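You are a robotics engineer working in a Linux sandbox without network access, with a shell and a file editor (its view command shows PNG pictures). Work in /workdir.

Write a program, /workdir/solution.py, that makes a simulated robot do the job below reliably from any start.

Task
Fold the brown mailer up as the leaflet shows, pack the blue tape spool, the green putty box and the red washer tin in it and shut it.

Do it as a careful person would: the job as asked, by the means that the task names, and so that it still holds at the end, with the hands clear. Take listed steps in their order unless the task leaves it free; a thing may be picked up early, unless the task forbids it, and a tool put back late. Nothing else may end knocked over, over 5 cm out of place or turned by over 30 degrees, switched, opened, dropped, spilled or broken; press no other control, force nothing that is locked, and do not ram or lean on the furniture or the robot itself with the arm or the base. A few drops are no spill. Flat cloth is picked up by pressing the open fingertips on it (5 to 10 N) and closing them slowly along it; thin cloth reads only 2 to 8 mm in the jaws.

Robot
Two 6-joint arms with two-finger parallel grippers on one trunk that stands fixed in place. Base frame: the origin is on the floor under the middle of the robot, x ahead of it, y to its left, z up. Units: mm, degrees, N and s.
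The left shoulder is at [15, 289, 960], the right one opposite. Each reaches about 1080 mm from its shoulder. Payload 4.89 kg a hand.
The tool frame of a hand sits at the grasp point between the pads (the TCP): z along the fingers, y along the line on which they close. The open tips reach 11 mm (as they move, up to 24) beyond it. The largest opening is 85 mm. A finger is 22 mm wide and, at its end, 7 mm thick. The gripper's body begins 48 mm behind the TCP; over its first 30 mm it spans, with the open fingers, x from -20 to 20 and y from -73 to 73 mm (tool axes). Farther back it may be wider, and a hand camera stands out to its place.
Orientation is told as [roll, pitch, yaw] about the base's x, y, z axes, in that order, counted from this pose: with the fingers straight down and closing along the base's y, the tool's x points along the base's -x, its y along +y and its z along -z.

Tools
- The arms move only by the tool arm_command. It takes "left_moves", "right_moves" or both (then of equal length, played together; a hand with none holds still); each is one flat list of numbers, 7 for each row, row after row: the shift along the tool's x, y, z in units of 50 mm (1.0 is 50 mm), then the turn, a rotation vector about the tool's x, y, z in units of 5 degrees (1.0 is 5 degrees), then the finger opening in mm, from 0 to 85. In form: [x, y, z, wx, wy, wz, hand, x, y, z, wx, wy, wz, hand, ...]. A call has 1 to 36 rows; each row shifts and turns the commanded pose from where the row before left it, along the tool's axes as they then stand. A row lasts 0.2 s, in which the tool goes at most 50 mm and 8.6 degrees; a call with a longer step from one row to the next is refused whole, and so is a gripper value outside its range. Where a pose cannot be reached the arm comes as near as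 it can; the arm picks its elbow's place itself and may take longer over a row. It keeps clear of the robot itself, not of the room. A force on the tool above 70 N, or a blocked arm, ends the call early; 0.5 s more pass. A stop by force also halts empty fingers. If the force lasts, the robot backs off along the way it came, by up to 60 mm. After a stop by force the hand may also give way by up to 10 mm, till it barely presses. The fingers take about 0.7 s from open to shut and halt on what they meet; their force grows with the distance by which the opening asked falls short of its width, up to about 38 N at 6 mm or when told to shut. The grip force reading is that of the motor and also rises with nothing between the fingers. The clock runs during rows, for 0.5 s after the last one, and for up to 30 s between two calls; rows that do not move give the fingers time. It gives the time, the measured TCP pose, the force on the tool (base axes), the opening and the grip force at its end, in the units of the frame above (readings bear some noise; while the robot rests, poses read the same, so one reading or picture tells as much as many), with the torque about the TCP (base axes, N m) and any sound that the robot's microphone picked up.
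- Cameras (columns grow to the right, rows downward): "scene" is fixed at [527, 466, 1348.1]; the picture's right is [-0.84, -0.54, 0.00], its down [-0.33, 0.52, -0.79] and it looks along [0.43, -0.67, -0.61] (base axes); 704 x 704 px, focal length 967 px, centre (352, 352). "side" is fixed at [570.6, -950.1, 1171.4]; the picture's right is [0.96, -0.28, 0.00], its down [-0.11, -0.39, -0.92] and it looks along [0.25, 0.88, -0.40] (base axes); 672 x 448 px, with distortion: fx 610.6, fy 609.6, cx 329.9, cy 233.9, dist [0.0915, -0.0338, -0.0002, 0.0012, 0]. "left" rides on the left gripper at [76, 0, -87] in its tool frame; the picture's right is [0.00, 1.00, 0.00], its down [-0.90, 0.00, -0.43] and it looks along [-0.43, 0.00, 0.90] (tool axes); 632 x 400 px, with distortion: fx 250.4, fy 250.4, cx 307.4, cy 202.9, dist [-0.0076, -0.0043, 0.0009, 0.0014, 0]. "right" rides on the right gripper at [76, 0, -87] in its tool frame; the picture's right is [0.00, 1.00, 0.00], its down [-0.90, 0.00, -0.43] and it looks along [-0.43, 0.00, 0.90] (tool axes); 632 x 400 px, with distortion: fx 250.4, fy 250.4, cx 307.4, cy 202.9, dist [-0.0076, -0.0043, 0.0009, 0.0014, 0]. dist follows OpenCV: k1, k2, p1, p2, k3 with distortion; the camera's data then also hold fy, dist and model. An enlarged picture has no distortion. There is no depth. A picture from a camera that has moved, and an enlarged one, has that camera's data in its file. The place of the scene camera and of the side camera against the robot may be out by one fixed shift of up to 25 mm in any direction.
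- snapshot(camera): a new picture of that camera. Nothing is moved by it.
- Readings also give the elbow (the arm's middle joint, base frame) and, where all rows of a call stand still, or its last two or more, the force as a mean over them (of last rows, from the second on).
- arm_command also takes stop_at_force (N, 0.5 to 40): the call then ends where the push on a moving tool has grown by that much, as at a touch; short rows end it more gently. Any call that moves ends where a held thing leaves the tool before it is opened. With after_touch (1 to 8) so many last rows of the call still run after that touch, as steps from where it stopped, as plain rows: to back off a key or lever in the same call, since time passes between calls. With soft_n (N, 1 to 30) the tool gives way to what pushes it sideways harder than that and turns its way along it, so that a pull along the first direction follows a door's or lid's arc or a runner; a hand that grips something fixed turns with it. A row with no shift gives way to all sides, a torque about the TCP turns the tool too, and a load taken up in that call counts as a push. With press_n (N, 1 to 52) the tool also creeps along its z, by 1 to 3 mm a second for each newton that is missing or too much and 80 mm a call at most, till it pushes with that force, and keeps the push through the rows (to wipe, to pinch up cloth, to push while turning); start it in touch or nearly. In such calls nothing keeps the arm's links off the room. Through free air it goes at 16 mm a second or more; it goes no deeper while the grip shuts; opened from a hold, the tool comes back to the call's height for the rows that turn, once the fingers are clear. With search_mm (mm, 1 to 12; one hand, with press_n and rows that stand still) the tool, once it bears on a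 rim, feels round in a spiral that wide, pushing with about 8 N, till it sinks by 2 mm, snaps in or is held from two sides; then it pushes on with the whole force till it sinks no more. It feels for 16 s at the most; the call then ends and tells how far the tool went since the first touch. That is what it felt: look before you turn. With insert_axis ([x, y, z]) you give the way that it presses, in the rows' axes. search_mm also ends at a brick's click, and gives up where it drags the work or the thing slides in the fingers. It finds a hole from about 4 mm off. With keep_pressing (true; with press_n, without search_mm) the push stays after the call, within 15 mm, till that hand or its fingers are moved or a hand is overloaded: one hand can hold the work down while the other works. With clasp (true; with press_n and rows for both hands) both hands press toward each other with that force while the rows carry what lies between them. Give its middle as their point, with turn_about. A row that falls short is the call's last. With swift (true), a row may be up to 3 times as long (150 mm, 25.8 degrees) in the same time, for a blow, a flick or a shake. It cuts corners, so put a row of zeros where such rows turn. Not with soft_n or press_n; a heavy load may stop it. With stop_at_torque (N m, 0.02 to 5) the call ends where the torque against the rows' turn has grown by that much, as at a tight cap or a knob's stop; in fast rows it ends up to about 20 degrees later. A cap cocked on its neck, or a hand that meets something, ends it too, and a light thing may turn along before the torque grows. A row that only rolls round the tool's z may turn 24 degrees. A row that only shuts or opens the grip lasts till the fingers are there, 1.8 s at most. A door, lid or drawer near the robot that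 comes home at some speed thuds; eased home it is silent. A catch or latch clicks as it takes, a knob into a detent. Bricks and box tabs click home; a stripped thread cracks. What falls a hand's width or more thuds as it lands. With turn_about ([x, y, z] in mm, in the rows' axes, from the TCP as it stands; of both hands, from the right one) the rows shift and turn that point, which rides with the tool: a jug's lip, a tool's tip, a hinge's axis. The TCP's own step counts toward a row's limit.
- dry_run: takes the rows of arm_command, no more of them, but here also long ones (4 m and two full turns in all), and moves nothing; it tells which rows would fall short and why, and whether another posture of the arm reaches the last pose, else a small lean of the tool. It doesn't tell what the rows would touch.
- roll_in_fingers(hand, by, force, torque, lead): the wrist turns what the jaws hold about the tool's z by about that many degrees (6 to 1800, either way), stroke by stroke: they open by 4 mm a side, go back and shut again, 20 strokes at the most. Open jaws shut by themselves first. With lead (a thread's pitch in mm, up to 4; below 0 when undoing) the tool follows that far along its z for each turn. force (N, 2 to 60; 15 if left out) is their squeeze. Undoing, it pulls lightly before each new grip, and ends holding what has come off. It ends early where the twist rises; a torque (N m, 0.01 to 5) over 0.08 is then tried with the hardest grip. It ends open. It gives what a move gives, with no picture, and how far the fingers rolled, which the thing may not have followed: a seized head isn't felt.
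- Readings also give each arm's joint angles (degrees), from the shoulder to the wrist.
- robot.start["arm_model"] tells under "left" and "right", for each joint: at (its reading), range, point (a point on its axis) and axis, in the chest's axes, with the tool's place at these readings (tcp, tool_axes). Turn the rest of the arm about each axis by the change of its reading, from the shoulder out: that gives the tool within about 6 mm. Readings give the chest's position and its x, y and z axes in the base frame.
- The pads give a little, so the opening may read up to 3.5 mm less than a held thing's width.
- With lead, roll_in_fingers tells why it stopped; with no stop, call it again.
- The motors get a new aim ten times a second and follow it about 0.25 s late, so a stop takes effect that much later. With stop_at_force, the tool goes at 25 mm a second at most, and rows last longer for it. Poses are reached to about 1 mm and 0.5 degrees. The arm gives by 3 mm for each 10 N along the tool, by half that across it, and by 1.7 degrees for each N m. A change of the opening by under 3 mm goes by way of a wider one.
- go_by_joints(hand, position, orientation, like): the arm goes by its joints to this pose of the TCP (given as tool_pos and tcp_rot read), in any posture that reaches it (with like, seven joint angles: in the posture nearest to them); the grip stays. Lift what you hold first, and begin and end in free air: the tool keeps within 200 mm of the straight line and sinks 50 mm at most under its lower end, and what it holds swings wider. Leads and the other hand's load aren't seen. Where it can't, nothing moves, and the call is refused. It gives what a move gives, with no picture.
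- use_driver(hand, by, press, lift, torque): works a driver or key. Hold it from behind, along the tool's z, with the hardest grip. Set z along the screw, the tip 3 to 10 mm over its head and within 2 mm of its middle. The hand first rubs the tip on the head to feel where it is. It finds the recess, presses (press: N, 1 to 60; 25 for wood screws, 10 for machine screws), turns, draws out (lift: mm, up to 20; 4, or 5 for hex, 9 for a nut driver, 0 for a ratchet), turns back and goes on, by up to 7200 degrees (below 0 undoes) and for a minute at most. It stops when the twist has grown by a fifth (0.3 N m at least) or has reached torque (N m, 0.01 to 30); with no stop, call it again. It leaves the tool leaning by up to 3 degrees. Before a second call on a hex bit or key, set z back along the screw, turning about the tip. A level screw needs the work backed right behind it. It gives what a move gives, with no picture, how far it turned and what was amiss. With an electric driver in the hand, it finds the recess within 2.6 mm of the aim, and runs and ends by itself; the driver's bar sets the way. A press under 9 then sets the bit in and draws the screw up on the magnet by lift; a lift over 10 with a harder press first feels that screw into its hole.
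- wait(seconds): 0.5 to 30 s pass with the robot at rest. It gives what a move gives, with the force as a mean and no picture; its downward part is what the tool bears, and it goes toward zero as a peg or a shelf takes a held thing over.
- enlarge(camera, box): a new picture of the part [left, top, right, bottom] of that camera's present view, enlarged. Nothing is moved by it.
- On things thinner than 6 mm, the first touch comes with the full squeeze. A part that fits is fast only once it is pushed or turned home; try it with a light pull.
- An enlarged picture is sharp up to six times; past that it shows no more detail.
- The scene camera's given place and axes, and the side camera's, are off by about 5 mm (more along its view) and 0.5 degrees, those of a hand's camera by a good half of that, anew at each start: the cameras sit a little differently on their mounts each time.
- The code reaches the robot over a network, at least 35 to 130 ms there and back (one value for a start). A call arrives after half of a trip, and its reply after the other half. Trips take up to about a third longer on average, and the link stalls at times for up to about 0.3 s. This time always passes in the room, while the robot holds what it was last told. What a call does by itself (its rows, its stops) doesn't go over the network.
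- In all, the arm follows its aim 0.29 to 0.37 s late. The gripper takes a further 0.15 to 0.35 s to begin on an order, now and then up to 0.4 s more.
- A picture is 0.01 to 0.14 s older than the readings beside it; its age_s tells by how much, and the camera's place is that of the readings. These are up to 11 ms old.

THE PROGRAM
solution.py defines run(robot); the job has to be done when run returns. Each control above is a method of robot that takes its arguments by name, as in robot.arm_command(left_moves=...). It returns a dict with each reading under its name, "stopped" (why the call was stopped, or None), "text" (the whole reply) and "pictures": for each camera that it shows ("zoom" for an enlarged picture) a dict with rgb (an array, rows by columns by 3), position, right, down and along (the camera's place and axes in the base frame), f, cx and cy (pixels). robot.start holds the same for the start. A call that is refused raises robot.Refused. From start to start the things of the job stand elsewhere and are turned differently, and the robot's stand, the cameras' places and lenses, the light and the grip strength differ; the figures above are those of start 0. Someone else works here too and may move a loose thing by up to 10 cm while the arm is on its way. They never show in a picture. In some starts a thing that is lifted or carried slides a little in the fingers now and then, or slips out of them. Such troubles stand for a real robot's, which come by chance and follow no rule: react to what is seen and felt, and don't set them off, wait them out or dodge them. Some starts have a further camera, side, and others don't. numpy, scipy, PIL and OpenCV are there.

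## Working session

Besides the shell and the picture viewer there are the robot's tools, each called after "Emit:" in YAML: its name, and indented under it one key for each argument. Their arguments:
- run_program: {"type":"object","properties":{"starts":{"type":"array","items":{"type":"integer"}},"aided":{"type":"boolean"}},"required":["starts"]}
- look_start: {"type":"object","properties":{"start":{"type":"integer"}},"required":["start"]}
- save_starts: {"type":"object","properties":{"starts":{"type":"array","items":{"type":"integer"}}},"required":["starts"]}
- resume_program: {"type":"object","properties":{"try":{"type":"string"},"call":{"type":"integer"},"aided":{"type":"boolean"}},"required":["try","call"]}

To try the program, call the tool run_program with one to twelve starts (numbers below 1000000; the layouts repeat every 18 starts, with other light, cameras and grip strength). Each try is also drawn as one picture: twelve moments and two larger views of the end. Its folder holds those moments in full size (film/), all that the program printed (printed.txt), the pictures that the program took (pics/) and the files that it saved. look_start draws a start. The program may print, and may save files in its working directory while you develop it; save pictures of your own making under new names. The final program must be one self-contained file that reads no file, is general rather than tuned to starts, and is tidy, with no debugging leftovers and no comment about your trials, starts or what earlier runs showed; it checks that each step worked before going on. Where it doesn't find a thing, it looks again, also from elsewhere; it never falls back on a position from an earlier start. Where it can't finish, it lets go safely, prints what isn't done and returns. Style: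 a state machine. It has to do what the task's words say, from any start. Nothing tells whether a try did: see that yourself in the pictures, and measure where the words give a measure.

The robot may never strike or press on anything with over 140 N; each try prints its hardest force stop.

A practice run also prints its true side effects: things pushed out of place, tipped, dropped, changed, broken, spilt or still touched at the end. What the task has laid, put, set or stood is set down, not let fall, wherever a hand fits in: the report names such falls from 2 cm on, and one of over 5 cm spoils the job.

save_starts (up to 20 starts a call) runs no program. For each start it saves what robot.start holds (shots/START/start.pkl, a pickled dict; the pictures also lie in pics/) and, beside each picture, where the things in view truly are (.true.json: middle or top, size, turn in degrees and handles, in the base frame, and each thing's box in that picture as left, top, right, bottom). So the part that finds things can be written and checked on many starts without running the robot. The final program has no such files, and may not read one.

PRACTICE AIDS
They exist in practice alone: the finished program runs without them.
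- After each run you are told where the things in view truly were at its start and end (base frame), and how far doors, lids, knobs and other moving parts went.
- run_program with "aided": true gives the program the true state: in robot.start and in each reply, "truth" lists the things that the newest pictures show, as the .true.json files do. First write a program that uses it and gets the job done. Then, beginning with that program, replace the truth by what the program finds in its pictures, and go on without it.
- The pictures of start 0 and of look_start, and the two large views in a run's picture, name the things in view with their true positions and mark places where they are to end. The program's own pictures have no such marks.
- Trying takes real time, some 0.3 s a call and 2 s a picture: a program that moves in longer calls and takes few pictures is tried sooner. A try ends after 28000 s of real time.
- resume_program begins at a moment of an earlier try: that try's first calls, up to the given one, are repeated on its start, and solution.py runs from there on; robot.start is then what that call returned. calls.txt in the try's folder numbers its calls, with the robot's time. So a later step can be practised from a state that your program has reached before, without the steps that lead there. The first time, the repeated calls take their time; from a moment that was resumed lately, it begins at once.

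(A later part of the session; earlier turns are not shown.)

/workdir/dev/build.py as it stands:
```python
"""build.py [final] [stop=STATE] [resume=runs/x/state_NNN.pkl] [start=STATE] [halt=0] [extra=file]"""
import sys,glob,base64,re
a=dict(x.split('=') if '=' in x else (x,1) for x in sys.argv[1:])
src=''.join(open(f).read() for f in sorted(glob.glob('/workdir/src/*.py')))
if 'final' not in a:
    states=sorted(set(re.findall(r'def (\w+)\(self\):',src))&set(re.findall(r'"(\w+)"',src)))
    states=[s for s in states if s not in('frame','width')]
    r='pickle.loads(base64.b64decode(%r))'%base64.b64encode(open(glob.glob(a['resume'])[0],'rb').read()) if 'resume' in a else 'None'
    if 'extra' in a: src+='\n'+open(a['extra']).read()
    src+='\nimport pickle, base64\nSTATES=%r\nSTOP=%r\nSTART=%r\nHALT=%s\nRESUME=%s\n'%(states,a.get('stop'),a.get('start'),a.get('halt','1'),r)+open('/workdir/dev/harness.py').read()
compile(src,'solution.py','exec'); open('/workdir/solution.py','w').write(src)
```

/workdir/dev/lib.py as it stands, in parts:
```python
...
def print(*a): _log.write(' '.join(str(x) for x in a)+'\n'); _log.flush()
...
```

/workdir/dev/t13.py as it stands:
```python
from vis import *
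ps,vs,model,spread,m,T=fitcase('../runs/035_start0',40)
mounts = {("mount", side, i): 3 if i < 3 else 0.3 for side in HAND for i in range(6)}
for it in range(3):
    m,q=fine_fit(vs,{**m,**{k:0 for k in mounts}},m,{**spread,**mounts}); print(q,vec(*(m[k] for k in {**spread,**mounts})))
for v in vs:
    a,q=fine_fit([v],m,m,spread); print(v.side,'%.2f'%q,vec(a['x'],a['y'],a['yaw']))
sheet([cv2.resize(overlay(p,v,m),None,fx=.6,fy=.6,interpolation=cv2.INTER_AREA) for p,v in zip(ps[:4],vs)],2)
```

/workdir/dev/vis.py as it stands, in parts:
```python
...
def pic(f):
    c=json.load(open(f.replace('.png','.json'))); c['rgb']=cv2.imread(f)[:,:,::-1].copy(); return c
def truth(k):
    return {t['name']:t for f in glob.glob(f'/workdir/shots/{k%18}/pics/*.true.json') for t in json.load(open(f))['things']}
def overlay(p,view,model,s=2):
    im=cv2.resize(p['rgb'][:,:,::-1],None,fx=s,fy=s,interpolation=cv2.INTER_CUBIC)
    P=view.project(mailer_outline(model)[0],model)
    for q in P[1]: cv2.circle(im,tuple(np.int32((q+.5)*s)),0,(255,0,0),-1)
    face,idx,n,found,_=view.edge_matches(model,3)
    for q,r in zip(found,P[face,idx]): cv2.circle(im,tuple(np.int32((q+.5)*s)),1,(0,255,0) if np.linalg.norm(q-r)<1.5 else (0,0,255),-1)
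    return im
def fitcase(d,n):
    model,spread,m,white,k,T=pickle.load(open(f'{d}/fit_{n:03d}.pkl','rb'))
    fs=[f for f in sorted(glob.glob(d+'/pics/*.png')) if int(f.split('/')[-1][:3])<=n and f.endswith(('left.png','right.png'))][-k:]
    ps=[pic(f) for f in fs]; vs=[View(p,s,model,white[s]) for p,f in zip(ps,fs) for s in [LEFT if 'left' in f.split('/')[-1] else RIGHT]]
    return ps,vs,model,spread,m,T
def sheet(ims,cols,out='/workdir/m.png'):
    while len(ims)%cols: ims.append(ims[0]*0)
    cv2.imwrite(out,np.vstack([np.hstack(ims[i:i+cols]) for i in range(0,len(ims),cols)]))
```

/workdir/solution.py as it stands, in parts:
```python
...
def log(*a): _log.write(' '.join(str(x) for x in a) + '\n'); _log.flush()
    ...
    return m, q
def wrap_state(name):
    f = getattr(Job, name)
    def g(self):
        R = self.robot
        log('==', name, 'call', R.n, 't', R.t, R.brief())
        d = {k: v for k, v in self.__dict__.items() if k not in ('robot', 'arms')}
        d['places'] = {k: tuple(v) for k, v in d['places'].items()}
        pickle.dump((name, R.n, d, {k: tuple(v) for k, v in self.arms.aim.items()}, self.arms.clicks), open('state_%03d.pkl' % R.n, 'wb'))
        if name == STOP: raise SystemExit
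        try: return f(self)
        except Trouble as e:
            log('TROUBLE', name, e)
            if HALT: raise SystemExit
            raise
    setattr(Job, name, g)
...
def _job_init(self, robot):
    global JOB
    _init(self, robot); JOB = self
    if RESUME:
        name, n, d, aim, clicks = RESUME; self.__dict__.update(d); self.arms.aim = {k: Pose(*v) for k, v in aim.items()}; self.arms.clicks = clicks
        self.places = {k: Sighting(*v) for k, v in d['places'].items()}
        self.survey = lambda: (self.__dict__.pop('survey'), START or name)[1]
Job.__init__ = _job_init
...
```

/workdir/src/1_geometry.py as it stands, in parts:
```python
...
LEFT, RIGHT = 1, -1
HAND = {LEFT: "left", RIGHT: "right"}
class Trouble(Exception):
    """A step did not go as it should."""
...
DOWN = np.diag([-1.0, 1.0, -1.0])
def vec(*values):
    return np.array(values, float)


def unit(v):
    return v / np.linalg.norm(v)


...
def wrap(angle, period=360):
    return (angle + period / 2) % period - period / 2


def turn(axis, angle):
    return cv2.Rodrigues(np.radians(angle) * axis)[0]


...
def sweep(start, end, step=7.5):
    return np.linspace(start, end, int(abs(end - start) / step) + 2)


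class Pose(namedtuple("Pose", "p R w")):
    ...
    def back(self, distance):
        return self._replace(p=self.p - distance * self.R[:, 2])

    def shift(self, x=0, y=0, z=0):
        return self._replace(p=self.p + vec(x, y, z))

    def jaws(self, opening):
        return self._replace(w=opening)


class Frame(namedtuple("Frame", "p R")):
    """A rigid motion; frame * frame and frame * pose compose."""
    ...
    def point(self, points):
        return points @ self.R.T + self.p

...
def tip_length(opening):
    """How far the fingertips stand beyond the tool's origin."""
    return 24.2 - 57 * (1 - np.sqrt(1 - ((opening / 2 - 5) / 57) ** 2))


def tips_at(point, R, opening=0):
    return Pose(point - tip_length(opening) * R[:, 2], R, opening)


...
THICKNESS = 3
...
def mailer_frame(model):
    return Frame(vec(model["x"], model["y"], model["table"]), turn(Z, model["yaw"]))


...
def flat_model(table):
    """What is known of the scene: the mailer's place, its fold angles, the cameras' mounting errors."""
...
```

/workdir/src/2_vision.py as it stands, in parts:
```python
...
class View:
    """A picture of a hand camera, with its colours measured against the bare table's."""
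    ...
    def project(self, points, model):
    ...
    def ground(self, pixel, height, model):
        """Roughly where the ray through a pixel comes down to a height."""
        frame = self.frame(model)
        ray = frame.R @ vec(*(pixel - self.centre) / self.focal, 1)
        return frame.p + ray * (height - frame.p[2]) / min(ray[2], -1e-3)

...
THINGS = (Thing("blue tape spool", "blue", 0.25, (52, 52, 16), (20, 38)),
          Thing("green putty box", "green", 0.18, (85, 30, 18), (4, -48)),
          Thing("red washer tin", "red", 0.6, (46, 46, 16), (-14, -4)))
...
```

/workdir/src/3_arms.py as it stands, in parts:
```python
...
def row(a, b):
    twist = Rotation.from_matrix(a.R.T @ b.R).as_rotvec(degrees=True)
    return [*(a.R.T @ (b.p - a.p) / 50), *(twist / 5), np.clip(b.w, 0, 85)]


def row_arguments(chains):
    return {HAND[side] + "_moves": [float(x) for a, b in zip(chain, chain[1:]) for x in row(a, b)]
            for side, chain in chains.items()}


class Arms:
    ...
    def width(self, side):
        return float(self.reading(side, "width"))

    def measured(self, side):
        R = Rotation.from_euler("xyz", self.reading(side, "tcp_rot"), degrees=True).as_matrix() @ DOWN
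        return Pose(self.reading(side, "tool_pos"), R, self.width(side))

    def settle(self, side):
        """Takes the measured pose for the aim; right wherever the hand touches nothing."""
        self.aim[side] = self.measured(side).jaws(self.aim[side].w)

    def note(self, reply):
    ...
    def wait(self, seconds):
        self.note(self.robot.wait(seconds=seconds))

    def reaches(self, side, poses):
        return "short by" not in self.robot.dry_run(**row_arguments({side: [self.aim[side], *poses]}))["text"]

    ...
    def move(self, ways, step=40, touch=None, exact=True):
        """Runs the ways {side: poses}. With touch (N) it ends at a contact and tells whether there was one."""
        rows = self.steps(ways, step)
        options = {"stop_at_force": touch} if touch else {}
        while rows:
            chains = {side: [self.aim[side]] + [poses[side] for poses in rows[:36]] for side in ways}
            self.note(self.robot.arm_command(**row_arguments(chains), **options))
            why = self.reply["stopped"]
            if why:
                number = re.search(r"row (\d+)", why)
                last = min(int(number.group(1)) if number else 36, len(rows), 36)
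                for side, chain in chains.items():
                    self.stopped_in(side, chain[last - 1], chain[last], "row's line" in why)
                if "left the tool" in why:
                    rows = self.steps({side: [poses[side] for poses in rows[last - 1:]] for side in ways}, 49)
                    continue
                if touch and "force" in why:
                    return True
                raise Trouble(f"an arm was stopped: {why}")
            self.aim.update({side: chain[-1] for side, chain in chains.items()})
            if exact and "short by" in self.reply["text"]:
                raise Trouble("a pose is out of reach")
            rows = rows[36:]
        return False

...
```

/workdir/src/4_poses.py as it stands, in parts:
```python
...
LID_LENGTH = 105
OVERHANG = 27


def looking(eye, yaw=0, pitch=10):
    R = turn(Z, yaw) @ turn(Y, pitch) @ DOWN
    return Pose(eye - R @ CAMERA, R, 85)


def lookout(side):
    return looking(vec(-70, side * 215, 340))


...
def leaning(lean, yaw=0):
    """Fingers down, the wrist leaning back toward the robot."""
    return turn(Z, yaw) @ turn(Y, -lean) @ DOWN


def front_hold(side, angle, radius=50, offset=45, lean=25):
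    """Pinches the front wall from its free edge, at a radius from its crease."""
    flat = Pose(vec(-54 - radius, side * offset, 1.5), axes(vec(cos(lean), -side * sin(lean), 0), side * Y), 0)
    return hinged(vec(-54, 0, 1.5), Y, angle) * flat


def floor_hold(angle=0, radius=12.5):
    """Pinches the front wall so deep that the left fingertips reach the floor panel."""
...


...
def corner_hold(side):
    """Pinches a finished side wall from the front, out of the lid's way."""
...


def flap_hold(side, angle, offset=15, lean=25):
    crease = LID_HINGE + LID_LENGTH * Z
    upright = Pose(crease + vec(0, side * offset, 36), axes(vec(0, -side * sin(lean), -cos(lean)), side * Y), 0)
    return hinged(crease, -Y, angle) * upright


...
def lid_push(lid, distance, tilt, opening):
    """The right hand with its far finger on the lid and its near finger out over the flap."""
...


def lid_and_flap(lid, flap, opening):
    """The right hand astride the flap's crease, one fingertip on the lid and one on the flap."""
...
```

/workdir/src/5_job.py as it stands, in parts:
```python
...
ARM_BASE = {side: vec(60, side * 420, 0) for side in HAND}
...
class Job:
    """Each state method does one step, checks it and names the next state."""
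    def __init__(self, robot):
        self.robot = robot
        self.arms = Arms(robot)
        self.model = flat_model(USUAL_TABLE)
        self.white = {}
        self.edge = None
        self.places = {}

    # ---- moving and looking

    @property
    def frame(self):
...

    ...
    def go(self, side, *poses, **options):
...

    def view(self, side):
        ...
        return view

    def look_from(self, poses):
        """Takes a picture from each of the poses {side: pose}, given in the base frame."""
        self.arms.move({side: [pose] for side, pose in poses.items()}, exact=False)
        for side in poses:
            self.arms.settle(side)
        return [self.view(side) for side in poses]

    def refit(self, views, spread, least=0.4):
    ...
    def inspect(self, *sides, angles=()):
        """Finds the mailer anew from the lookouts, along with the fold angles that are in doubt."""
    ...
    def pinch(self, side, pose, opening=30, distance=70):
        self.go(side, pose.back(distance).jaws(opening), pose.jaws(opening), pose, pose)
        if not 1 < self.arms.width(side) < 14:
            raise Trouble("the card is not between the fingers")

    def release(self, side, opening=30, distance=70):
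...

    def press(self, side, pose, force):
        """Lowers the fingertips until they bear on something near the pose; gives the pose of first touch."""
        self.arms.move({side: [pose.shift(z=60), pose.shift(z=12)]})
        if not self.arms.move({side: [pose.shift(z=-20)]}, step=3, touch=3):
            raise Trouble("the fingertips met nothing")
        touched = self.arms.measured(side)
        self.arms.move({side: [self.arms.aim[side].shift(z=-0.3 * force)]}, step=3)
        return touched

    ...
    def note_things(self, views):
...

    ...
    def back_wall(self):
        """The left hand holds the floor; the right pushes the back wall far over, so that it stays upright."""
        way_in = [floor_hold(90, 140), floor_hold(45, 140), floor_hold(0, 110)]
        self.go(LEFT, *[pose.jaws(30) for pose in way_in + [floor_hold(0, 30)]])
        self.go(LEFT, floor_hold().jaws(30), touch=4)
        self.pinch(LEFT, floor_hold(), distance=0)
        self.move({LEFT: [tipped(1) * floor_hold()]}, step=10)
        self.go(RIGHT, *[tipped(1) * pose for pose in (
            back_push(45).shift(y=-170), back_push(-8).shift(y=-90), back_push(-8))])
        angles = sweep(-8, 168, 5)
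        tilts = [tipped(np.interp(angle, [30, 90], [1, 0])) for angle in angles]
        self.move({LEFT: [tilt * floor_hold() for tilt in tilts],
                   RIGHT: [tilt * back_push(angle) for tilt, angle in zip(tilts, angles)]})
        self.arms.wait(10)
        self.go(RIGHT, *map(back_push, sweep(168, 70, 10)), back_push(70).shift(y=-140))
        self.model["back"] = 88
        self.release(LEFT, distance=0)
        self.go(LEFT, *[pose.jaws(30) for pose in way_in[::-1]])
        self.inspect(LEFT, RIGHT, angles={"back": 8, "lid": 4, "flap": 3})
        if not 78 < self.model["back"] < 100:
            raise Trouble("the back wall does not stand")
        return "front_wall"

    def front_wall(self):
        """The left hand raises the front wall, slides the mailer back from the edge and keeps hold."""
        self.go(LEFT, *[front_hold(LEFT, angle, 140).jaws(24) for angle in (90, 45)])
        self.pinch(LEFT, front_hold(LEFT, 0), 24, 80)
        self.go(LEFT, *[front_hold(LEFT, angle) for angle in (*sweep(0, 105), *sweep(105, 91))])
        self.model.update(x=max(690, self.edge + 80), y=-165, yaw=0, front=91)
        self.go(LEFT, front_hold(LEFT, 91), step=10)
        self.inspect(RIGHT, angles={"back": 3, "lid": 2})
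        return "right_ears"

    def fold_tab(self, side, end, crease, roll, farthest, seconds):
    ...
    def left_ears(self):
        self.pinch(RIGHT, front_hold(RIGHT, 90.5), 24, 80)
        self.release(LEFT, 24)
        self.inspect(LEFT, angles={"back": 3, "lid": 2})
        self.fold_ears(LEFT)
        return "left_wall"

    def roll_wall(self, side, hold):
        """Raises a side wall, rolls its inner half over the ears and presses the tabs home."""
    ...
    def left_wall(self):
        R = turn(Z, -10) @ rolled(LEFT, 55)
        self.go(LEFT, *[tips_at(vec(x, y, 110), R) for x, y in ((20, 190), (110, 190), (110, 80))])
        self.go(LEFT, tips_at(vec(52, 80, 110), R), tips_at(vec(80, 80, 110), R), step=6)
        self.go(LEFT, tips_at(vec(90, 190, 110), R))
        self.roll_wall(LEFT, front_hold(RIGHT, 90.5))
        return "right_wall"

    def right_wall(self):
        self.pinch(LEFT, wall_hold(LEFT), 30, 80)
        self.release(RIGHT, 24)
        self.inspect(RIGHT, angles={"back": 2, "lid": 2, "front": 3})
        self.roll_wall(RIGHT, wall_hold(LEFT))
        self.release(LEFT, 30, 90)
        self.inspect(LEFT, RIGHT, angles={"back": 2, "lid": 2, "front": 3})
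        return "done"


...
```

View /workdir/m.png

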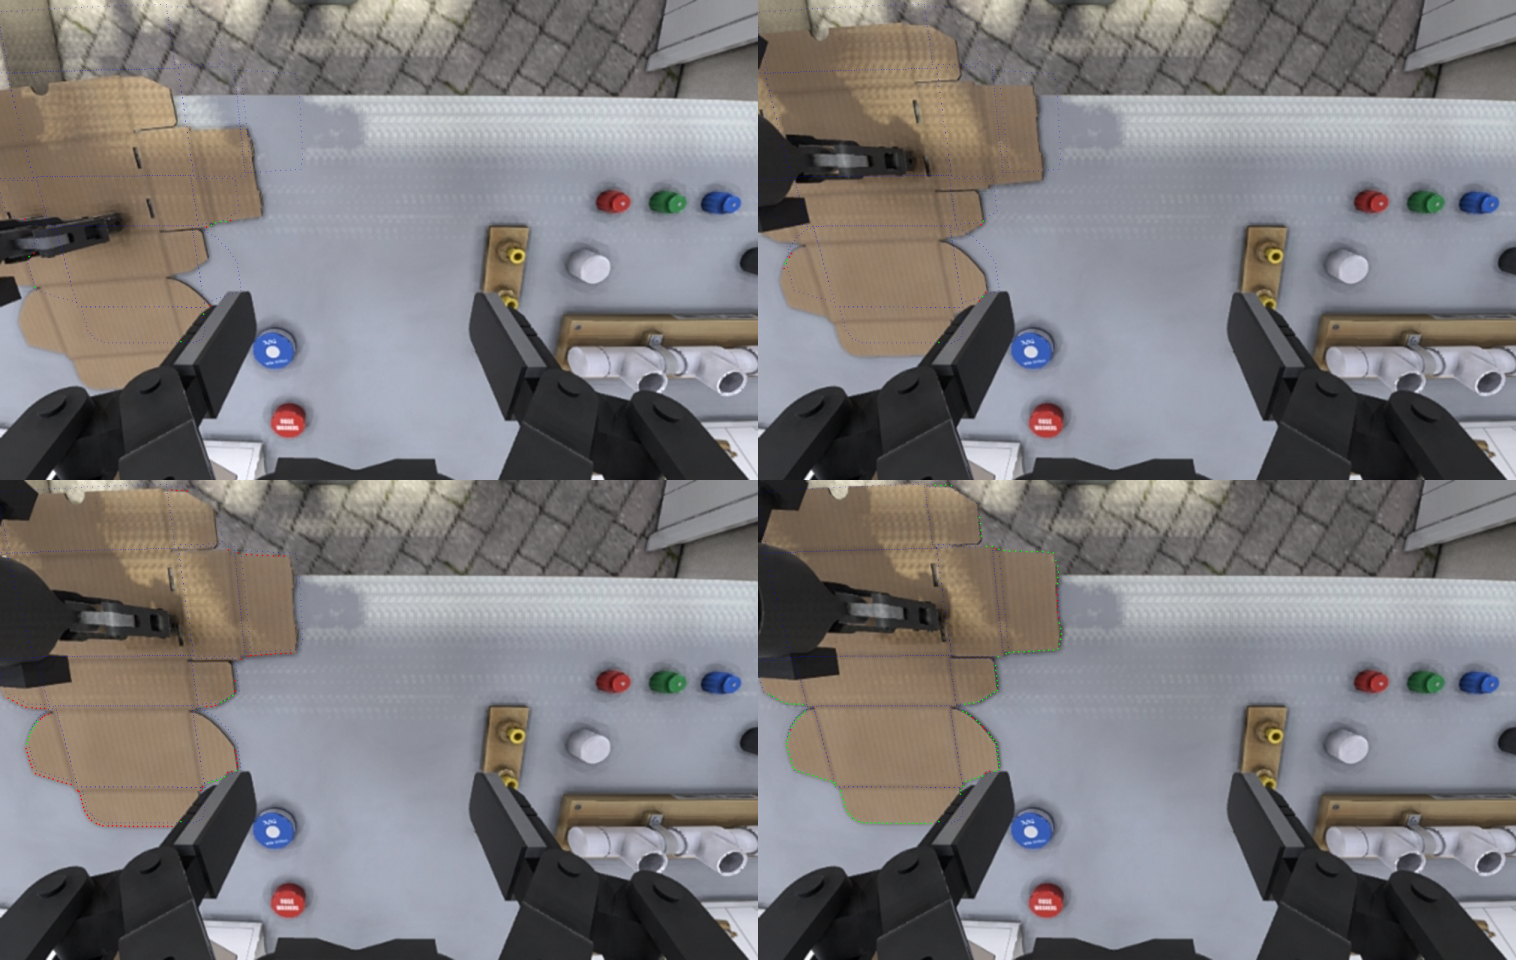

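```bash
cd /workdir; grep -h -o -E "^(45|85|105|91) .*|fw=[0-9]+" runs/02[0-4]*/log.txt | grep -o "fw=[0-9]*" | sort | uniq -c | xargs
cat > dev/x1.py <<'E'
def _t(self):
    A=self.arms
    def rep(tag,s):
        m=A.measured(s); a=A.aim[s]; log('X',tag,m.p-a.p,Rotation.from_matrix(m.R@a.R.T).as_rotvec(degrees=True).round(2).tolist())
    self.model.update(x=600,y=-150,table=760)
    for s,P in ((LEFT,[lookout(LEFT),floor_hold(90,140),floor_hold(45,140),floor_hold(0,140),floor_hold(45,140),floor_hold(90,140),lookout(LEFT),tips_at(vec(200,200,100),DOWN)]),):
        for p in P:
            self.go(s,p); rep('end',s); A.wait(.5); rep('  +.5',s)
    s=LEFT; home=A.aim[s]
    A.move({s:[home.shift(x=250,z=50)]},exact=False); A.wait(.5); rep('short',s); log(A.reply['text'][:0])
    A.settle(s); A.move({s:[home]},exact=False); A.wait(.5); rep('back',s)
    log(self.robot.dry_run(**row_arguments({s:[home,home.shift(x=300)]}))['text'][:400]); log(self.robot.dry_run(**row_arguments({s:[home,home.shift(x=-30)]}))['text'][:400])
    return 'done'
Job.survey=_t
E
python3 dev/build.py extra=dev/x1.py
```

```text
24 fw=89 31 fw=90
```

Emit:
run_program:
  starts: [0]

```text
start 0: the program ran to its end; ended at 11 s after 7 calls; force stops 0; side effects: none; picture: runs/036_start0/film.png
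truly, at the start (base frame, mm): brown mailer middle [720.0, -198.0, 721.0], turned -85.0 degrees; blue tape spool middle [920.0, 23.0, 728.0], turned -78.0 degrees; brown mailer inside top [724.0, -198.0, 723.0], turned -85.0 degrees; green putty box middle [873.0, -464.0, 729.0], turned 18.0 degrees; red washer tin middle [1035.0, 33.0, 728.0], turned 89.0 degrees; brown mailer right front ear middle [648.0, -319.0, 721.0], turned to -0.0 degrees (shut 90.0, open 0.0); brown mailer right inner wall middle [736.0, -384.0, 721.0], turned to 0.0 degrees (shut 90.0, open 0.0); brown mailer right wall top middle [733.0, -353.0, 721.0], turned to 0.0 degrees (shut 90.0, open 0.0); brown mailer right outer wall middle [731.0, -320.0, 721.0], turned to -0.0 degrees (shut 90.0, open 0.0); brown mailer left inner wall middle [704.0, -13.0, 721.0], turned to 0.0 degrees (shut 90.0, open 0.0); brown mailer front wall middle [638.0, -206.0, 721.0], turned to -0.0 degrees (shut 90.0, open 0.0); brown mailer left front ear middle [629.0, -92.0, 721.0], turned to -0.0 degrees (shut 90.0, open 0.0); brown mailer left wall top middle [707.0, -44.0, 721.0], turned to 0.0 degrees (shut 90.0, open 0.0); brown mailer left outer wall middle [709.0, -76.0, 721.0], turned to -0.0 degrees (shut 90.0, open 0.0); brown mailer right back ear middle [811.0, -305.0, 721.0], turned to 0.0 degrees (shut 90.0, open 0.0); yellow screen middle [787.0, 305.0, 741.0], turned -90.0 degrees
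truly, at the end (base frame, mm): brown mailer middle [720.0, -198.0, 721.0], turned -85.0 degrees; blue tape spool middle [920.0, 23.0, 728.0], turned -78.0 degrees; brown mailer inside top [724.0, -198.0, 723.0], turned -85.0 degrees; green putty box middle [873.0, -464.0, 729.0], turned 18.0 degrees; red washer tin middle [1035.0, 33.0, 728.0], turned 89.0 degrees; brown mailer left front ear middle [629.0, -92.0, 721.0], turned to -0.0 degrees (shut 90.0, open 0.0); brown mailer front wall middle [638.0, -206.0, 721.0], turned to -0.0 degrees (shut 90.0, open 0.0); brown mailer right front ear middle [648.0, -319.0, 721.0], turned to -0.0 degrees (shut 90.0, open 0.0); brown mailer right inner wall middle [736.0, -384.0, 721.0], turned to 0.0 degrees (shut 90.0, open 0.0); brown mailer right wall top middle [733.0, -353.0, 721.0], turned to 0.0 degrees (shut 90.0, open 0.0); brown mailer right outer wall middle [731.0, -320.0, 721.0], turned to -0.0 degrees (shut 90.0, open 0.0); brown mailer left outer wall middle [709.0, -76.0, 721.0], turned to -0.0 degrees (shut 90.0, open 0.0); brown mailer left wall top middle [707.0, -44.0, 721.0], turned to 0.0 degrees (shut 90.0, open 0.0); brown mailer left inner wall middle [704.0, -13.0, 721.0], turned to 0.0 degrees (shut 90.0, open 0.0); brown mailer right back ear middle [811.0, -305.0, 721.0], turned to 0.0 degrees (shut 90.0, open 0.0); brown mailer left back ear middle [791.0, -78.0, 721.0], turned to 0.0 degrees (shut 90.0, open 0.0)
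truly, parts that move: brown mailer right front ear turns from 90 (shut) to 0 (open) degrees: -0 at the start, -0 to -0 on the way, -0 at the end; brown mailer right inner wall turns from 90 (shut) to 0 (open) degrees: 0 at the start, 0 to 0 on the way, 0 at the end; brown mailer right wall top turns from 90 (shut) to 0 (open) degrees: 0 at the start, 0 to 0 on the way, 0 at the end; brown mailer right outer wall turns from 90 (shut) to 0 (open) degrees: -0 at the start, -0 to -0 on the way, -0 at the end; brown mailer left inner wall turns from 90 (shut) to 0 (open) degrees: 0 at the start, 0 to 0 on the way, 0 at the end; brown mailer front wall turns from 90 (shut) to 0 (open) degrees: -0 at the start, -0 to -0 on the way, -0 at the end; brown mailer left front ear turns from 90 (shut) to 0 (open) degrees: -0 at the start, -0 to -0 on the way, -0 at the end; brown mailer left wall top turns from 90 (shut) to 0 (open) degrees: 0 at the start, 0 to 0 on the way, 0 at the end
```

```bash
cd /workdir; grep -v "^  \." runs/036_start0/log.txt | cut -c1-400
```

```text
== survey call 0 t 0.0 
X end [-0.   0.4 -0.3] [0.2, -0.2, -0.03]
X   +.5 [ 0.1  0.5 -0.4] [0.1, -0.2, -0.02]
X end [ 1.  -0.6  0.8] [0.3, -0.1, 0.1]
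X   +.5 [ 0.8 -0.7  0.8] [0.2, -0.1, 0.3]
X end [ 0.9 -1.6  0.3] [-0.2, -0.0, 0.1]
X   +.5 [ 0.9 -1.7  0.1] [-0.1, -0.0, 0.1]
TROUBLE survey a pose is out of reach
== end 7 10.6  edge None table 760 mounts [0. 0. 0. 0. 0. 0. 0. 0. 0. 0. 0. 0.]
```

```bash
cd /workdir/dev; python3 - <<'E'
s=open('vis.py').read()
a=s.index("    fs=[f for"); b=s.index("    ps=[pic(f)")
s=s[:a]+"""    fs=shots(d,n)[-k:]
"""+s[b:]+"""def shots(d,n):
    calls=[int(l.split()[0]) for l in open(d+'/calls.txt') if 'snapshot' in l]; fs=[f for f in sorted(glob.glob(d+'/pics/*.png')) if not f.split('/')[-1].startswith('000')]
    return [f for c,f in zip(calls[-len(fs):],fs) if c<=n]
"""
open('vis.py','w').write(s)
E
sed -i 's/^for v in vs:/for k in (1,):\n    m2,q=fine_fit(vs,{**m,**{k:0 for k in mounts}},m,{**spread,**mounts,"table":3}); print("free table",q,vec(*(m2[k] for k in {**spread,**mounts,"table":3})))\nfor v in vs:/' t13.py
sed -i 's/^sheet.*//' t13.py; cat >> t13.py <<'E'
ims=[]
for n in (55,104,132):
    ps,vs,model,spread,m,T=fitcase('../runs/035_start0',n); v=vs[0]; c=np.int32(v.project(mailer_frame(m).point(vec(10,0,70)),m)*3)
    im=cv2.copyMakeBorder(overlay(ps[0],v,m,3),400,400,400,400,0); ims.append(im[c[1]+130:c[1]+730,c[0]+140:c[0]+660])
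sheet(ims,3)
E
python3 t13.py
```

```text
0.697428139183056 [ 649.7 -147.8    0.3    2.2    0.7    2.4    0.1    0.    -0.2   -1.5   -0.4    0.2    0.1    0.2    0.1]
0.6957618567103936 [ 649.7 -147.8    0.3    2.2    0.7    2.4    0.1    0.    -0.2   -1.5   -0.5    0.2    0.1    0.2    0.1]
0.6969238527483611 [ 649.7 -147.8    0.3    2.2    0.7    2.4    0.1    0.    -0.2   -1.5   -0.4    0.2    0.1    0.2    0.1]
free table 0.6967709384460141 [ 649.7 -147.8    0.3    2.3    0.9    1.7    0.1    0.    -0.2   -1.6   -0.2   -0.6    0.1    0.2    0.1  721.6]
1 0.59 [ 649.7 -147.9    0.3]
1 0.72 [ 649.6 -147.8    0.3]
1 0.81 [ 649.8 -147.8    0.3]
1 0.63 [ 649.4 -147.5    0.3]
-1 0.77 [ 649.7 -147.8    0.3]
-1 0.79 [ 649.7 -147.6    0.3]
-1 0.67 [ 649.8 -147.8    0.3]
-1 0.69 [ 649.5 -148.     0.3]
```

View /workdir/m.png

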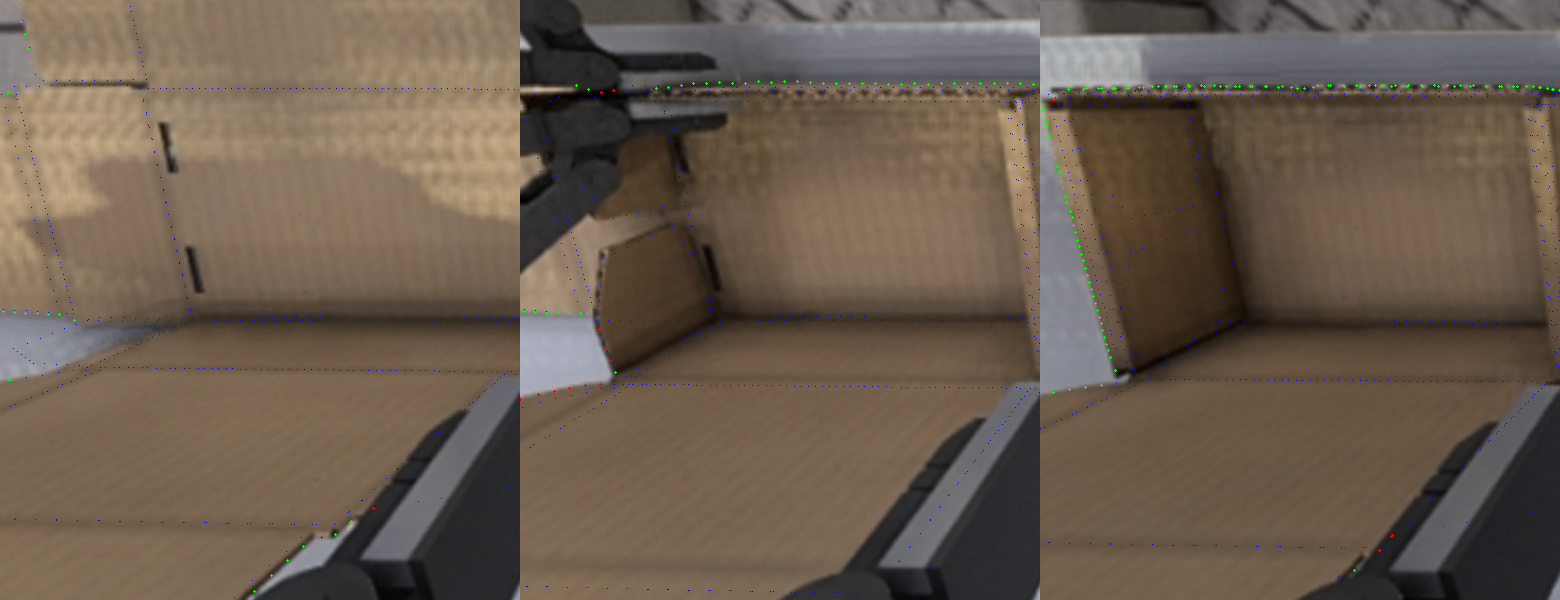

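```bash
cd /workdir/src; python3 - <<'E'
def sub(f,*pairs):
    s=open(f).read()
    for a,b in pairs:
        assert s.count(a)==1,(f,a,s.count(a)); s=s.replace(a,b)
    open(f,'w').write(s)
open('../dev/ed.py','w').write('''def sub(f,*pairs):
    f='/workdir/src/'+f; s=open(f).read()
    for a,b in pairs:
        if isinstance(a,tuple):
            assert s.count(a[0])==1,(f,a[0],s.count(a[0])); i=s.index(a[0]); j=s.index(a[1],i) if a[1] else len(s); s=s[:i]+b+s[j:]
        else:
            assert s.count(a)==1,(f,a,s.count(a)); s=s.replace(a,b)
    open(f,'w').write(s)
''')
sub('1_geometry.py',("24.2 - 57 * (1 - np.sqrt(1 - ((opening / 2 - 5) / 57) ** 2))","24.2 - 60 * (1 - np.sqrt(1 - ((opening / 2 - 5) / 60) ** 2))"))
sub('3_arms.py',('''        """Takes the measured pose for the aim; right wherever the hand touches nothing."""
        self.aim[side] = self.measured(side).jaws(self.aim[side].w)
''','''        """Counts further moves from where the free hand really is."""
        self.aim[side] = self.aim[side]._replace(p=self.measured(side).p)
'''),('''            if exact and "short by" in self.reply["text"]:
                raise Trouble("a pose is out of reach")
''','''            if "short by" in self.reply["text"]:
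                for side in ways:
                    if np.linalg.norm(row(self.aim[side], self.measured(side))[:6]) > 0.25:
                        self.aim[side] = self.measured(side).jaws(self.aim[side].w)
                if exact:
                    raise Trouble("a pose is out of reach")
'''))
sub('5_job.py',
('''        for side in poses:
            self.arms.settle(side)
''','''        for side in poses:
            if np.linalg.norm(self.arms.aim[side].p - self.arms.measured(side).p) > 2.5:
                self.arms.settle(side)
'''),
('''        self.go(side, pose.back(distance).jaws(opening), pose.jaws(opening), pose, pose)
''','''        if distance:
            self.go(side, pose.back(distance).jaws(opening))
            self.arms.settle(side)
        self.go(side, pose.jaws(opening), pose, pose)
'''),
("sweep(-8, 168, 5)","sweep(-8, 162, 5)"),("sweep(168, 70, 10)","sweep(162, 70, 10)"),
("(*sweep(0, 105), *sweep(105, 91))","sweep(0, 89.5)"),("front=91","front=89"),("front_hold(LEFT, 91), step","front_hold(LEFT, 89.5), step"),
("self.pinch(RIGHT, front_hold(RIGHT, 90.5), 24, 80)","self.pinch(RIGHT, front_hold(RIGHT, 89.5), 24, 80)"),("self.roll_wall(LEFT, front_hold(RIGHT, 90.5))","self.roll_wall(LEFT, front_hold(RIGHT, 89.5))"),
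('''        self.inspect(LEFT, RIGHT, angles={"back": 2, "lid": 2, "front": 3})
        return "done"
''','''        return "pack"

    # ---- packing

    def inspect_box(self, *sides, angles=()):
        """Like inspect, once the side walls keep the front and back walls nearly upright."""
        self.model.update(front=86, back=87)
        self.inspect(*sides, angles={"front": 0.7, "back": 0.7, "lid": 2, **dict(angles)})

    def inside(self, thing):
        if thing.name not in self.places:
            return False
        x, y, _ = self.frame.local(self.places[thing.name].p)
        return abs(x) < 50 and abs(y) < 85

    def look_inside(self):
        self.inspect_box(LEFT, RIGHT)
        views = self.look_from({RIGHT: self.frame * looking(vec(-30, 0, 340), pitch=12)})
        self.go(RIGHT, lookout(RIGHT))
        for thing in filter(self.inside, THINGS):
            del self.places[thing.name]
        self.note_things(views)

    def find(self, thing):
        """Looks where the thing was last seen, and then all over the table."""
        spots = [vec(900, 100, 0), vec(900, -380, 0), vec(720, 120, 0), vec(720, -400, 0), vec(980, -60, 0),
                 vec(980, -260, 0), vec(900, 280, 0)]
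        last = self.places.pop(thing.name, None)
        for spot in ([last.p] if last else []) + spots:
            side = self.side_of(spot)
            ray = (spot - ARM_BASE[side]) * vec(1, 1, 0)
            eye = ARM_BASE[side] + unit(ray) * min(np.linalg.norm(ray) - 90, 730) + (self.model["table"] + 345) * Z
            views = self.look_from({side: looking(eye, bearing(ray), 0), -side: self.frame * lookout(-side).shift(y=-side * 80)})
            self.note_things(views)
            if thing.name in self.places:
                return self.places[thing.name]
        raise Trouble(f"the {thing.name} is not to be seen")

    def side_of(self, point):
        return LEFT if self.frame.local(point)[1] > 0 else RIGHT

    def is_free(self, pose, thing):
        """Whether a hand there keeps off the box and the other things."""
        balls = [((0, y, 0), 14) for y in (-pose.w / 2 - 4, pose.w / 2 + 4)] + HAND_BALLS
        centres = Frame(pose.p, pose.R).point(np.array([centre for centre, _ in balls], float))
        radii = vec(*(radius for _, radius in balls))
        local = self.frame.local(centres)
        gaps = [np.linalg.norm(local - np.clip(local, *block), axis=1) - radii for block in BOX_BLOCKS]
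        for name, seen in self.places.items():
            if name != thing.name:
                spine = turn(Z, seen.yaw) @ X * (seen.size[0] - seen.size[1]) / 2
                gaps += [np.linalg.norm(centres - seen.p - end * spine - 18 * Z, axis=1) - radii - seen.size[1] / 2
                         for end in (-1, 0, 1)]
        return np.min(gaps) > 0

    def choose(self, thing, poses_for):
        """The first hand and pose, of those that poses_for(side, heading) offers, that is free and in reach."""
        place = self.places[thing.name].p
        for side in (self.side_of(place), -self.side_of(place)):
            for pose in poses_for(bearing(place - ARM_BASE[side])):
                way = [pose.back(110), pose]
                if all(self.is_free(step, thing) for step in way) and self.arms.reaches(side, way + [pose.shift(z=30)]):
                    return side, pose
        return None, None

    def close_look(self, side, thing, pose):
        """Looks at the thing from just before it, and moves the pose along with it; None if it is gone."""
        before = self.places[thing.name]
        self.arms.move({side: [pose.back(110).jaws(85), pose.back(50).jaws(85)]})
        self.arms.settle(side)
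        for seen in sightings(self.view(side), thing, self.model):
            twist = wrap(seen.yaw - before.yaw, 180) * (seen.size[0] != seen.size[1])
            if np.linalg.norm(seen.p - before.p) < 20 and abs(twist) < 20 and seen.size == before.size:
                self.places[thing.name] = seen
                return Frame(seen.p, turn(Z, twist)) * pose.shift(*-before.p)
        self.arms.move({side: [pose.back(110).jaws(85), pose.back(230).jaws(85)]})
        return None

    def draw_near(self, thing):
        """Slides a thing that cannot be gripped where it lies toward the arm, under a fingertip."""
        seen = self.places[thing.name]
        side, pose = self.choose(thing, lambda heading: [
            pad_corner_at(seen.p + seen.size[2] * Z, lean, heading + swing)
            for lean in (20, 32, 42) for swing in (0, -35, 35, -70, 70)])
        if side is None:
            raise Trouble(f"the {thing.name} is out of reach")
        pose = self.close_look(side, thing, pose)
        if pose is None:
            return
        ray = (seen.p - ARM_BASE[side]) * vec(1, 1, 0)
        goal = self.frame.local(seen.p - unit(ray) * max(np.linalg.norm(ray) - 860, 40))
        goal[1] = side * max(side * goal[1], 170 if goal[0] > 150 else 215)
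        shift = (self.frame.point(goal) - seen.p) * vec(1, 1, 0)
        self.press(side, pose, 6, above=25)
        there = self.arms.aim[side].shift(*shift)
        self.arms.move({side: [there]}, step=10)
        self.arms.move({side: [there.shift(z=60), there.shift(z=230).jaws(85)]}, exact=False)
        self.places[thing.name] = seen._replace(p=seen.p + shift)

    def pack(self):
        self.look_inside()
        self.waiting = [thing for thing in THINGS if not self.inside(thing)]
        return "pick" if self.waiting else "wings"

    def pick(self):
        thing = self.waiting[0]
        seen = self.find(thing)
        if self.inside(thing):
            return "pack"

        def grips(heading):
            if seen.size[0] == seen.size[1]:
                yaws = [heading + swing for swing in (0, -30, 30, -60, 60, -90, 90)]
            else:
                yaws = sorted((heading + wrap(seen.yaw + flip - heading) for flip in (0, 180)), key=lambda yaw: abs(yaw - heading))
            return [grip_at(seen.p, seen.size, yaw, 14) for yaw in yaws if abs(yaw - heading) < 115]

        side, pose = self.choose(thing, grips)
        if side is None:
            self.draw_near(thing)
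            return "pick"
        pose = self.close_look(side, thing, pose)
        if pose is None:
            return "pick"
        self.arms.move({side: [pose.back(35)] * 3})
        if not self.arms.move({side: [pose]}, step=5, touch=6):
            self.arms.move({side: [pose.jaws(0)] * 3 + [pose.jaws(0).shift(z=28)]}, step=10)
        if abs(self.arms.width(side) - seen.size[1]) > 5:
            self.arms.move({side: [pose.shift(z=28).jaws(85), pose.back(230).jaws(85)]}, exact=False)
            return "pick"
        self.carrier = side
        return "put_in"

    def put_in(self):
        """Carries the thing low round the lid, over the side wall, and sets it on the box's floor."""
        thing, side = self.waiting[0], self.carrier
        size = self.places[thing.name].size
        slot = grip_at(vec(*thing.slot, THICKNESS), size, 0, 0).jaws(0)
        x, y, z = self.frame.local(self.arms.aim[side].p)
        beside = slot._replace(p=vec(slot.p[0], side * 215, z))
        above = slot.shift(z=70)
        for way in ([beside._replace(p=vec(x, side * max(side * y, 215), z)), beside],
                    [above._replace(p=vec(above.p[0], side * 175, above.p[2])), above]):
            self.go(side, *way, step=20)
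            if self.arms.width(side) < size[1] - 6:
                self.places[thing.name] = self.places[thing.name]._replace(p=self.arms.aim[side].p)
                self.arms.move({side: [self.arms.aim[side].shift(z=190).jaws(85)]}, exact=False)
                return "pack"
        self.arms.settle(side)
        if not self.go(side, slot.shift(z=25), step=5, touch=3):
            self.go(side, slot.shift(z=-5), step=2, touch=3)
        height = self.frame.local(self.arms.measured(side).p)[2] - slot.p[2]
        if height > 19:
            raise Trouble(f"the {thing.name} does not go down into the box")
        there = self.arms.aim[side].jaws(size[1] + 7)
        self.arms.move({side: [there, there, there, there.shift(z=75), there.shift(x=-40, z=210).jaws(85)]}, step=20)
        del self.places[thing.name]
        return "pack"

    # ---- shutting

    def wings(self):
        """Folds each lid wing forward while the other hand steadies the lid by its flap."""
        for side in HAND:
            self.inspect_box(side, -side)
            self.go(-side, flap_hold(-side, 0).back(110).jaws(40))
            self.pinch(-side, flap_hold(-side, 0), 40)
            self.fold_tab(side, 1, vec(56, side * 82.4, 118), 45, 153, 6)
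            self.release(-side, 40, 110)
            self.model["wing", side] = 90
        wings = [("wing", side) for side in HAND]
        self.inspect_box(LEFT, RIGHT, angles=dict.fromkeys(wings, 6))
        if min(self.model[wing] for wing in wings) < 75:
            raise Trouble("a lid wing does not stay folded")
        return "flap"

    def flap(self):
        """The left hand holds the box from now on; the right one creases the tuck flap."""
        self.go(LEFT, tips_at(vec(-30, 120, 240), DOWN, 30), corner_hold(LEFT).shift(-20, 0, 90).jaws(30))
        self.pinch(LEFT, corner_hold(LEFT), 30, 50)

        def hold(angle):
            return flap_hold(RIGHT, angle, 40, 0)

        self.go(RIGHT, hold(0).shift(0, -60, 90).jaws(40))
        self.pinch(RIGHT, hold(0), 40)
        self.go(RIGHT, *map(hold, sweep(0, 92)))
        self.arms.wait(5)
        self.go(RIGHT, *map(hold, sweep(92, 52)))
        self.release(RIGHT, 30, 50)
        self.model["flap"] = 51
        self.arms.move({RIGHT: [self.arms.aim[RIGHT].shift(z=40).jaws(85)]})
        return "shut"

    def shut(self):
        """Tips the lid forward, squeezes the flap in under it, steers it behind the front wall and presses."""
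        def push(lid):
            return lid_push(lid, np.interp(lid, [0, 30], [14, 22]), 0, 85)

        self.go(RIGHT, push(-12).shift(z=70))
        self.arms.settle(RIGHT)
        self.go(RIGHT, *map(push, sweep(-12, 30, 5)), *[lid_push(32, 22, tilt, 85) for tilt in sweep(0, -36, 6)])
        self.go(RIGHT, *[lid_push(32, 22, -36, opening) for opening in (75, 65, 56, 56)], step=4)
        self.go(RIGHT, *[lid_and_flap(32, flap, 56) for flap in sweep(50, 90, 5)])
        self.go(RIGHT, *[lid_and_flap(32, 114, 43)] * 3, step=3)
        self.release(LEFT, 24, 90)
        for lid in (40, 50, 58, 63, 68):
            self.go(RIGHT, lid_and_flap(lid - 5, 114, 43), lid_and_flap(lid, 114, 43), step=5)
        self.go(RIGHT, lid_push(69, 38, 28, 56), lid_push(70, 38, 0, 56), step=3)
        self.go(RIGHT, *[lid_push(lid, 38, 0, 56) for lid in (78, 86, 92)], step=4)
        self.arms.wait(8)
        self.arms.move({RIGHT: [self.arms.aim[RIGHT].shift(z=90)]})
        self.model.update(lid=90, flap=88)
        self.inspect_box(LEFT, RIGHT, angles={"lid": 6})
        if self.model["lid"] < 82:
            raise Trouble("the lid does not stay shut")
        return "done"
'''),
("def press(self, side, pose, force):","def press(self, side, pose, force, above=60):"),("pose.shift(z=60), pose.shift(z=12)","pose.shift(z=above), pose.shift(z=above), pose.shift(z=12)"),
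("        self.places = {}\n","        self.places = {}\n        self.waiting = []\n        self.carrier = None\n"))
sub('1_geometry.py',("def turn(axis, angle):","def bearing(v):\n    return np.degrees(np.arctan2(v[1], v[0]))\n\n\ndef turn(axis, angle):"))
sub('4_poses.py',("def flap_hold(",'''def grip_at(foot, size, yaw, spare):
    """Open jaws round a thing that stands on the point foot, the fingertips clear of the ground."""
    tips = foot + turn(Z, yaw) @ vec(2, 0, size[2] - 9)
    return tips_at(tips, leaning(18, yaw), size[1]).jaws(size[1] + spare)


def pad_corner_at(point, lean, yaw):
    """Shut fingers whose lowest corner is just beyond a point."""
    R = leaning(lean, yaw)
    return tips_at(point + turn(Z, yaw) @ (3 * X) - 11 * R[:, 0], R)


def flap_hold('''),("OVERHANG = 27\n","""OVERHANG = 27
HAND_BALLS = [((0, -50, -80), 28), ((0, 50, -80), 28), ((82, 0, -100), 24), ((0, 0, -120), 56), ((0, 0, -240), 75)]
BOX_BLOCKS = [(vec(-60, -97, 0), vec(60, 97, 62)), (vec(50, -133, 60), vec(68, 133, 218))]
"""))
E
cd ../dev; python3 - <<'E'
s=open('harness.py').read()
s=s.replace("d['places'] = {k: tuple(v) for k, v in d['places'].items()}","d['places'] = {k: tuple(v) for k, v in d['places'].items()}; d['waiting'] = [t.name for t in d['waiting']]")
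s=s.replace("        self.survey = lambda","        self.waiting = [t for t in THINGS if t.name in d.get('waiting', [])]\n        self.survey = lambda")
s=s.replace("def wrap_state","""_sight = sightings
def sightings(view, thing, model):
    f = _sight(view, thing, model); R = JOB.robot; t = R.T.get(thing.name)
    if f: log(' see', R.n, HAND[view.side][0], thing.colour, *['%.2f %s %.0f%s' % (x.misfit, x.p[:2], x.yaw, '' if x.size == thing.size else ' ODD') for x in f], *(['true', t['centre'], t['yaw'], t['tilt']] if t else []))
    return f
def wrap_state""")
open('harness.py','w').write(s)
E
cat > t14.py <<'E'
from vis import *
for k in (0,1,2,3,5,8,9,10,13,14,15,17):
    m=flat_model(720); v=View(pic(f'../runs/034_start{k}/pics/002_right.png'),RIGHT,m); T=truth(k); o=[]; t=time.time()
    for th in THINGS:
        o.append(th.colour[0]+':'+' '.join('%.2f%s%s'%(s.misfit,np.int32(np.r_[s.p[:2]-T[th.name]['centre'][:2],wrap(s.yaw-T[th.name]['yaw'],180)*(th.colour=='green')]).tolist(),'' if s.size==th.size else 'odd') for s in sightings(v,th,m)))
    print(k,*o,'%.1fs'%(time.time()-t))
ps,vs,model,spread,m,T=fitcase('../runs/035_start0',21)
for th in THINGS: print([(round(s.misfit,2),s.p) for s in sightings(vs[0],th,m)])
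E
python3 t14.py; cd ..; python3 dev/build.py resume=runs/035_start0/state_041.pkl
```

```text
0 b: g:0.82[2, -3, -2] 0.90[0, 0, -1]odd r: 0.2s
1 b: g: r:0.81[-5, 0, 0] 0.2s
2 b: g: r:0.93[-11, -8, 0]odd 0.3s
3 b: g: r:0.54[2, 0, 0] 0.93[-7, -4, 0]odd 0.3s
5 b: g:0.37[0, 0, 1] 1.00[-2, 1, 2]odd r:0.55[4, 5, 0] 0.3s
8 b: g:0.44[0, 1, 0] 0.91[-2, 2, 2]odd r:0.52[2, 6, 0] 0.3s
9 b: g:0.45[0, 0, -1] 0.54[-2, 1, -1]odd r: 0.2s
10 b: g: r:0.80[5, -3, 0] 0.2s
13 b: g:0.62[0, 0, 0] r: 0.2s
14 b: g: r:0.70[-4, -2, 0] 0.97[-10, -12, 0]odd 0.2s
15 b: g:0.50[0, 2, -1] r: 0.2s
17 b: g: r:0.71[1, 7, 0] 0.3s
[(np.float64(0.9), array([925.4,  15.7, 720.8]))]
[]
[(np.float64(0.59), array([1039. ,   27.1,  720.8]))]
```

```bash
cd /workdir/dev; cat > t15.py <<'E'
from vis import *
ims=[]
for th in THINGS:
  for k in (0,2,5,8,13,14,15,17):
    m=flat_model(720); p=pic(f'../runs/034_start{k}/pics/002_right.png'); v=View(p,RIGHT,m); c=np.int32(v.project(vec(*truth(k)[th.name]['centre']),m))
    sl=np.s_[c[1]-30:c[1]+30,c[0]-30:c[0]+30]; im=cv2.resize(p['rgb'][sl][:,:,::-1],(180,180),interpolation=cv2.INTER_CUBIC)
    mk=np.uint8(cv2.resize(v.tint[th.colour][sl],(180,180),interpolation=cv2.INTER_LINEAR)>th.tint)
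    cv2.drawContours(im,cv2.findContours(mk,cv2.RETR_EXTERNAL,cv2.CHAIN_APPROX_NONE)[0],-1,(0,255,255),1); ims.append(im)
sheet(ims,8)
E
python3 t15.py
```

```text
(no output)
```

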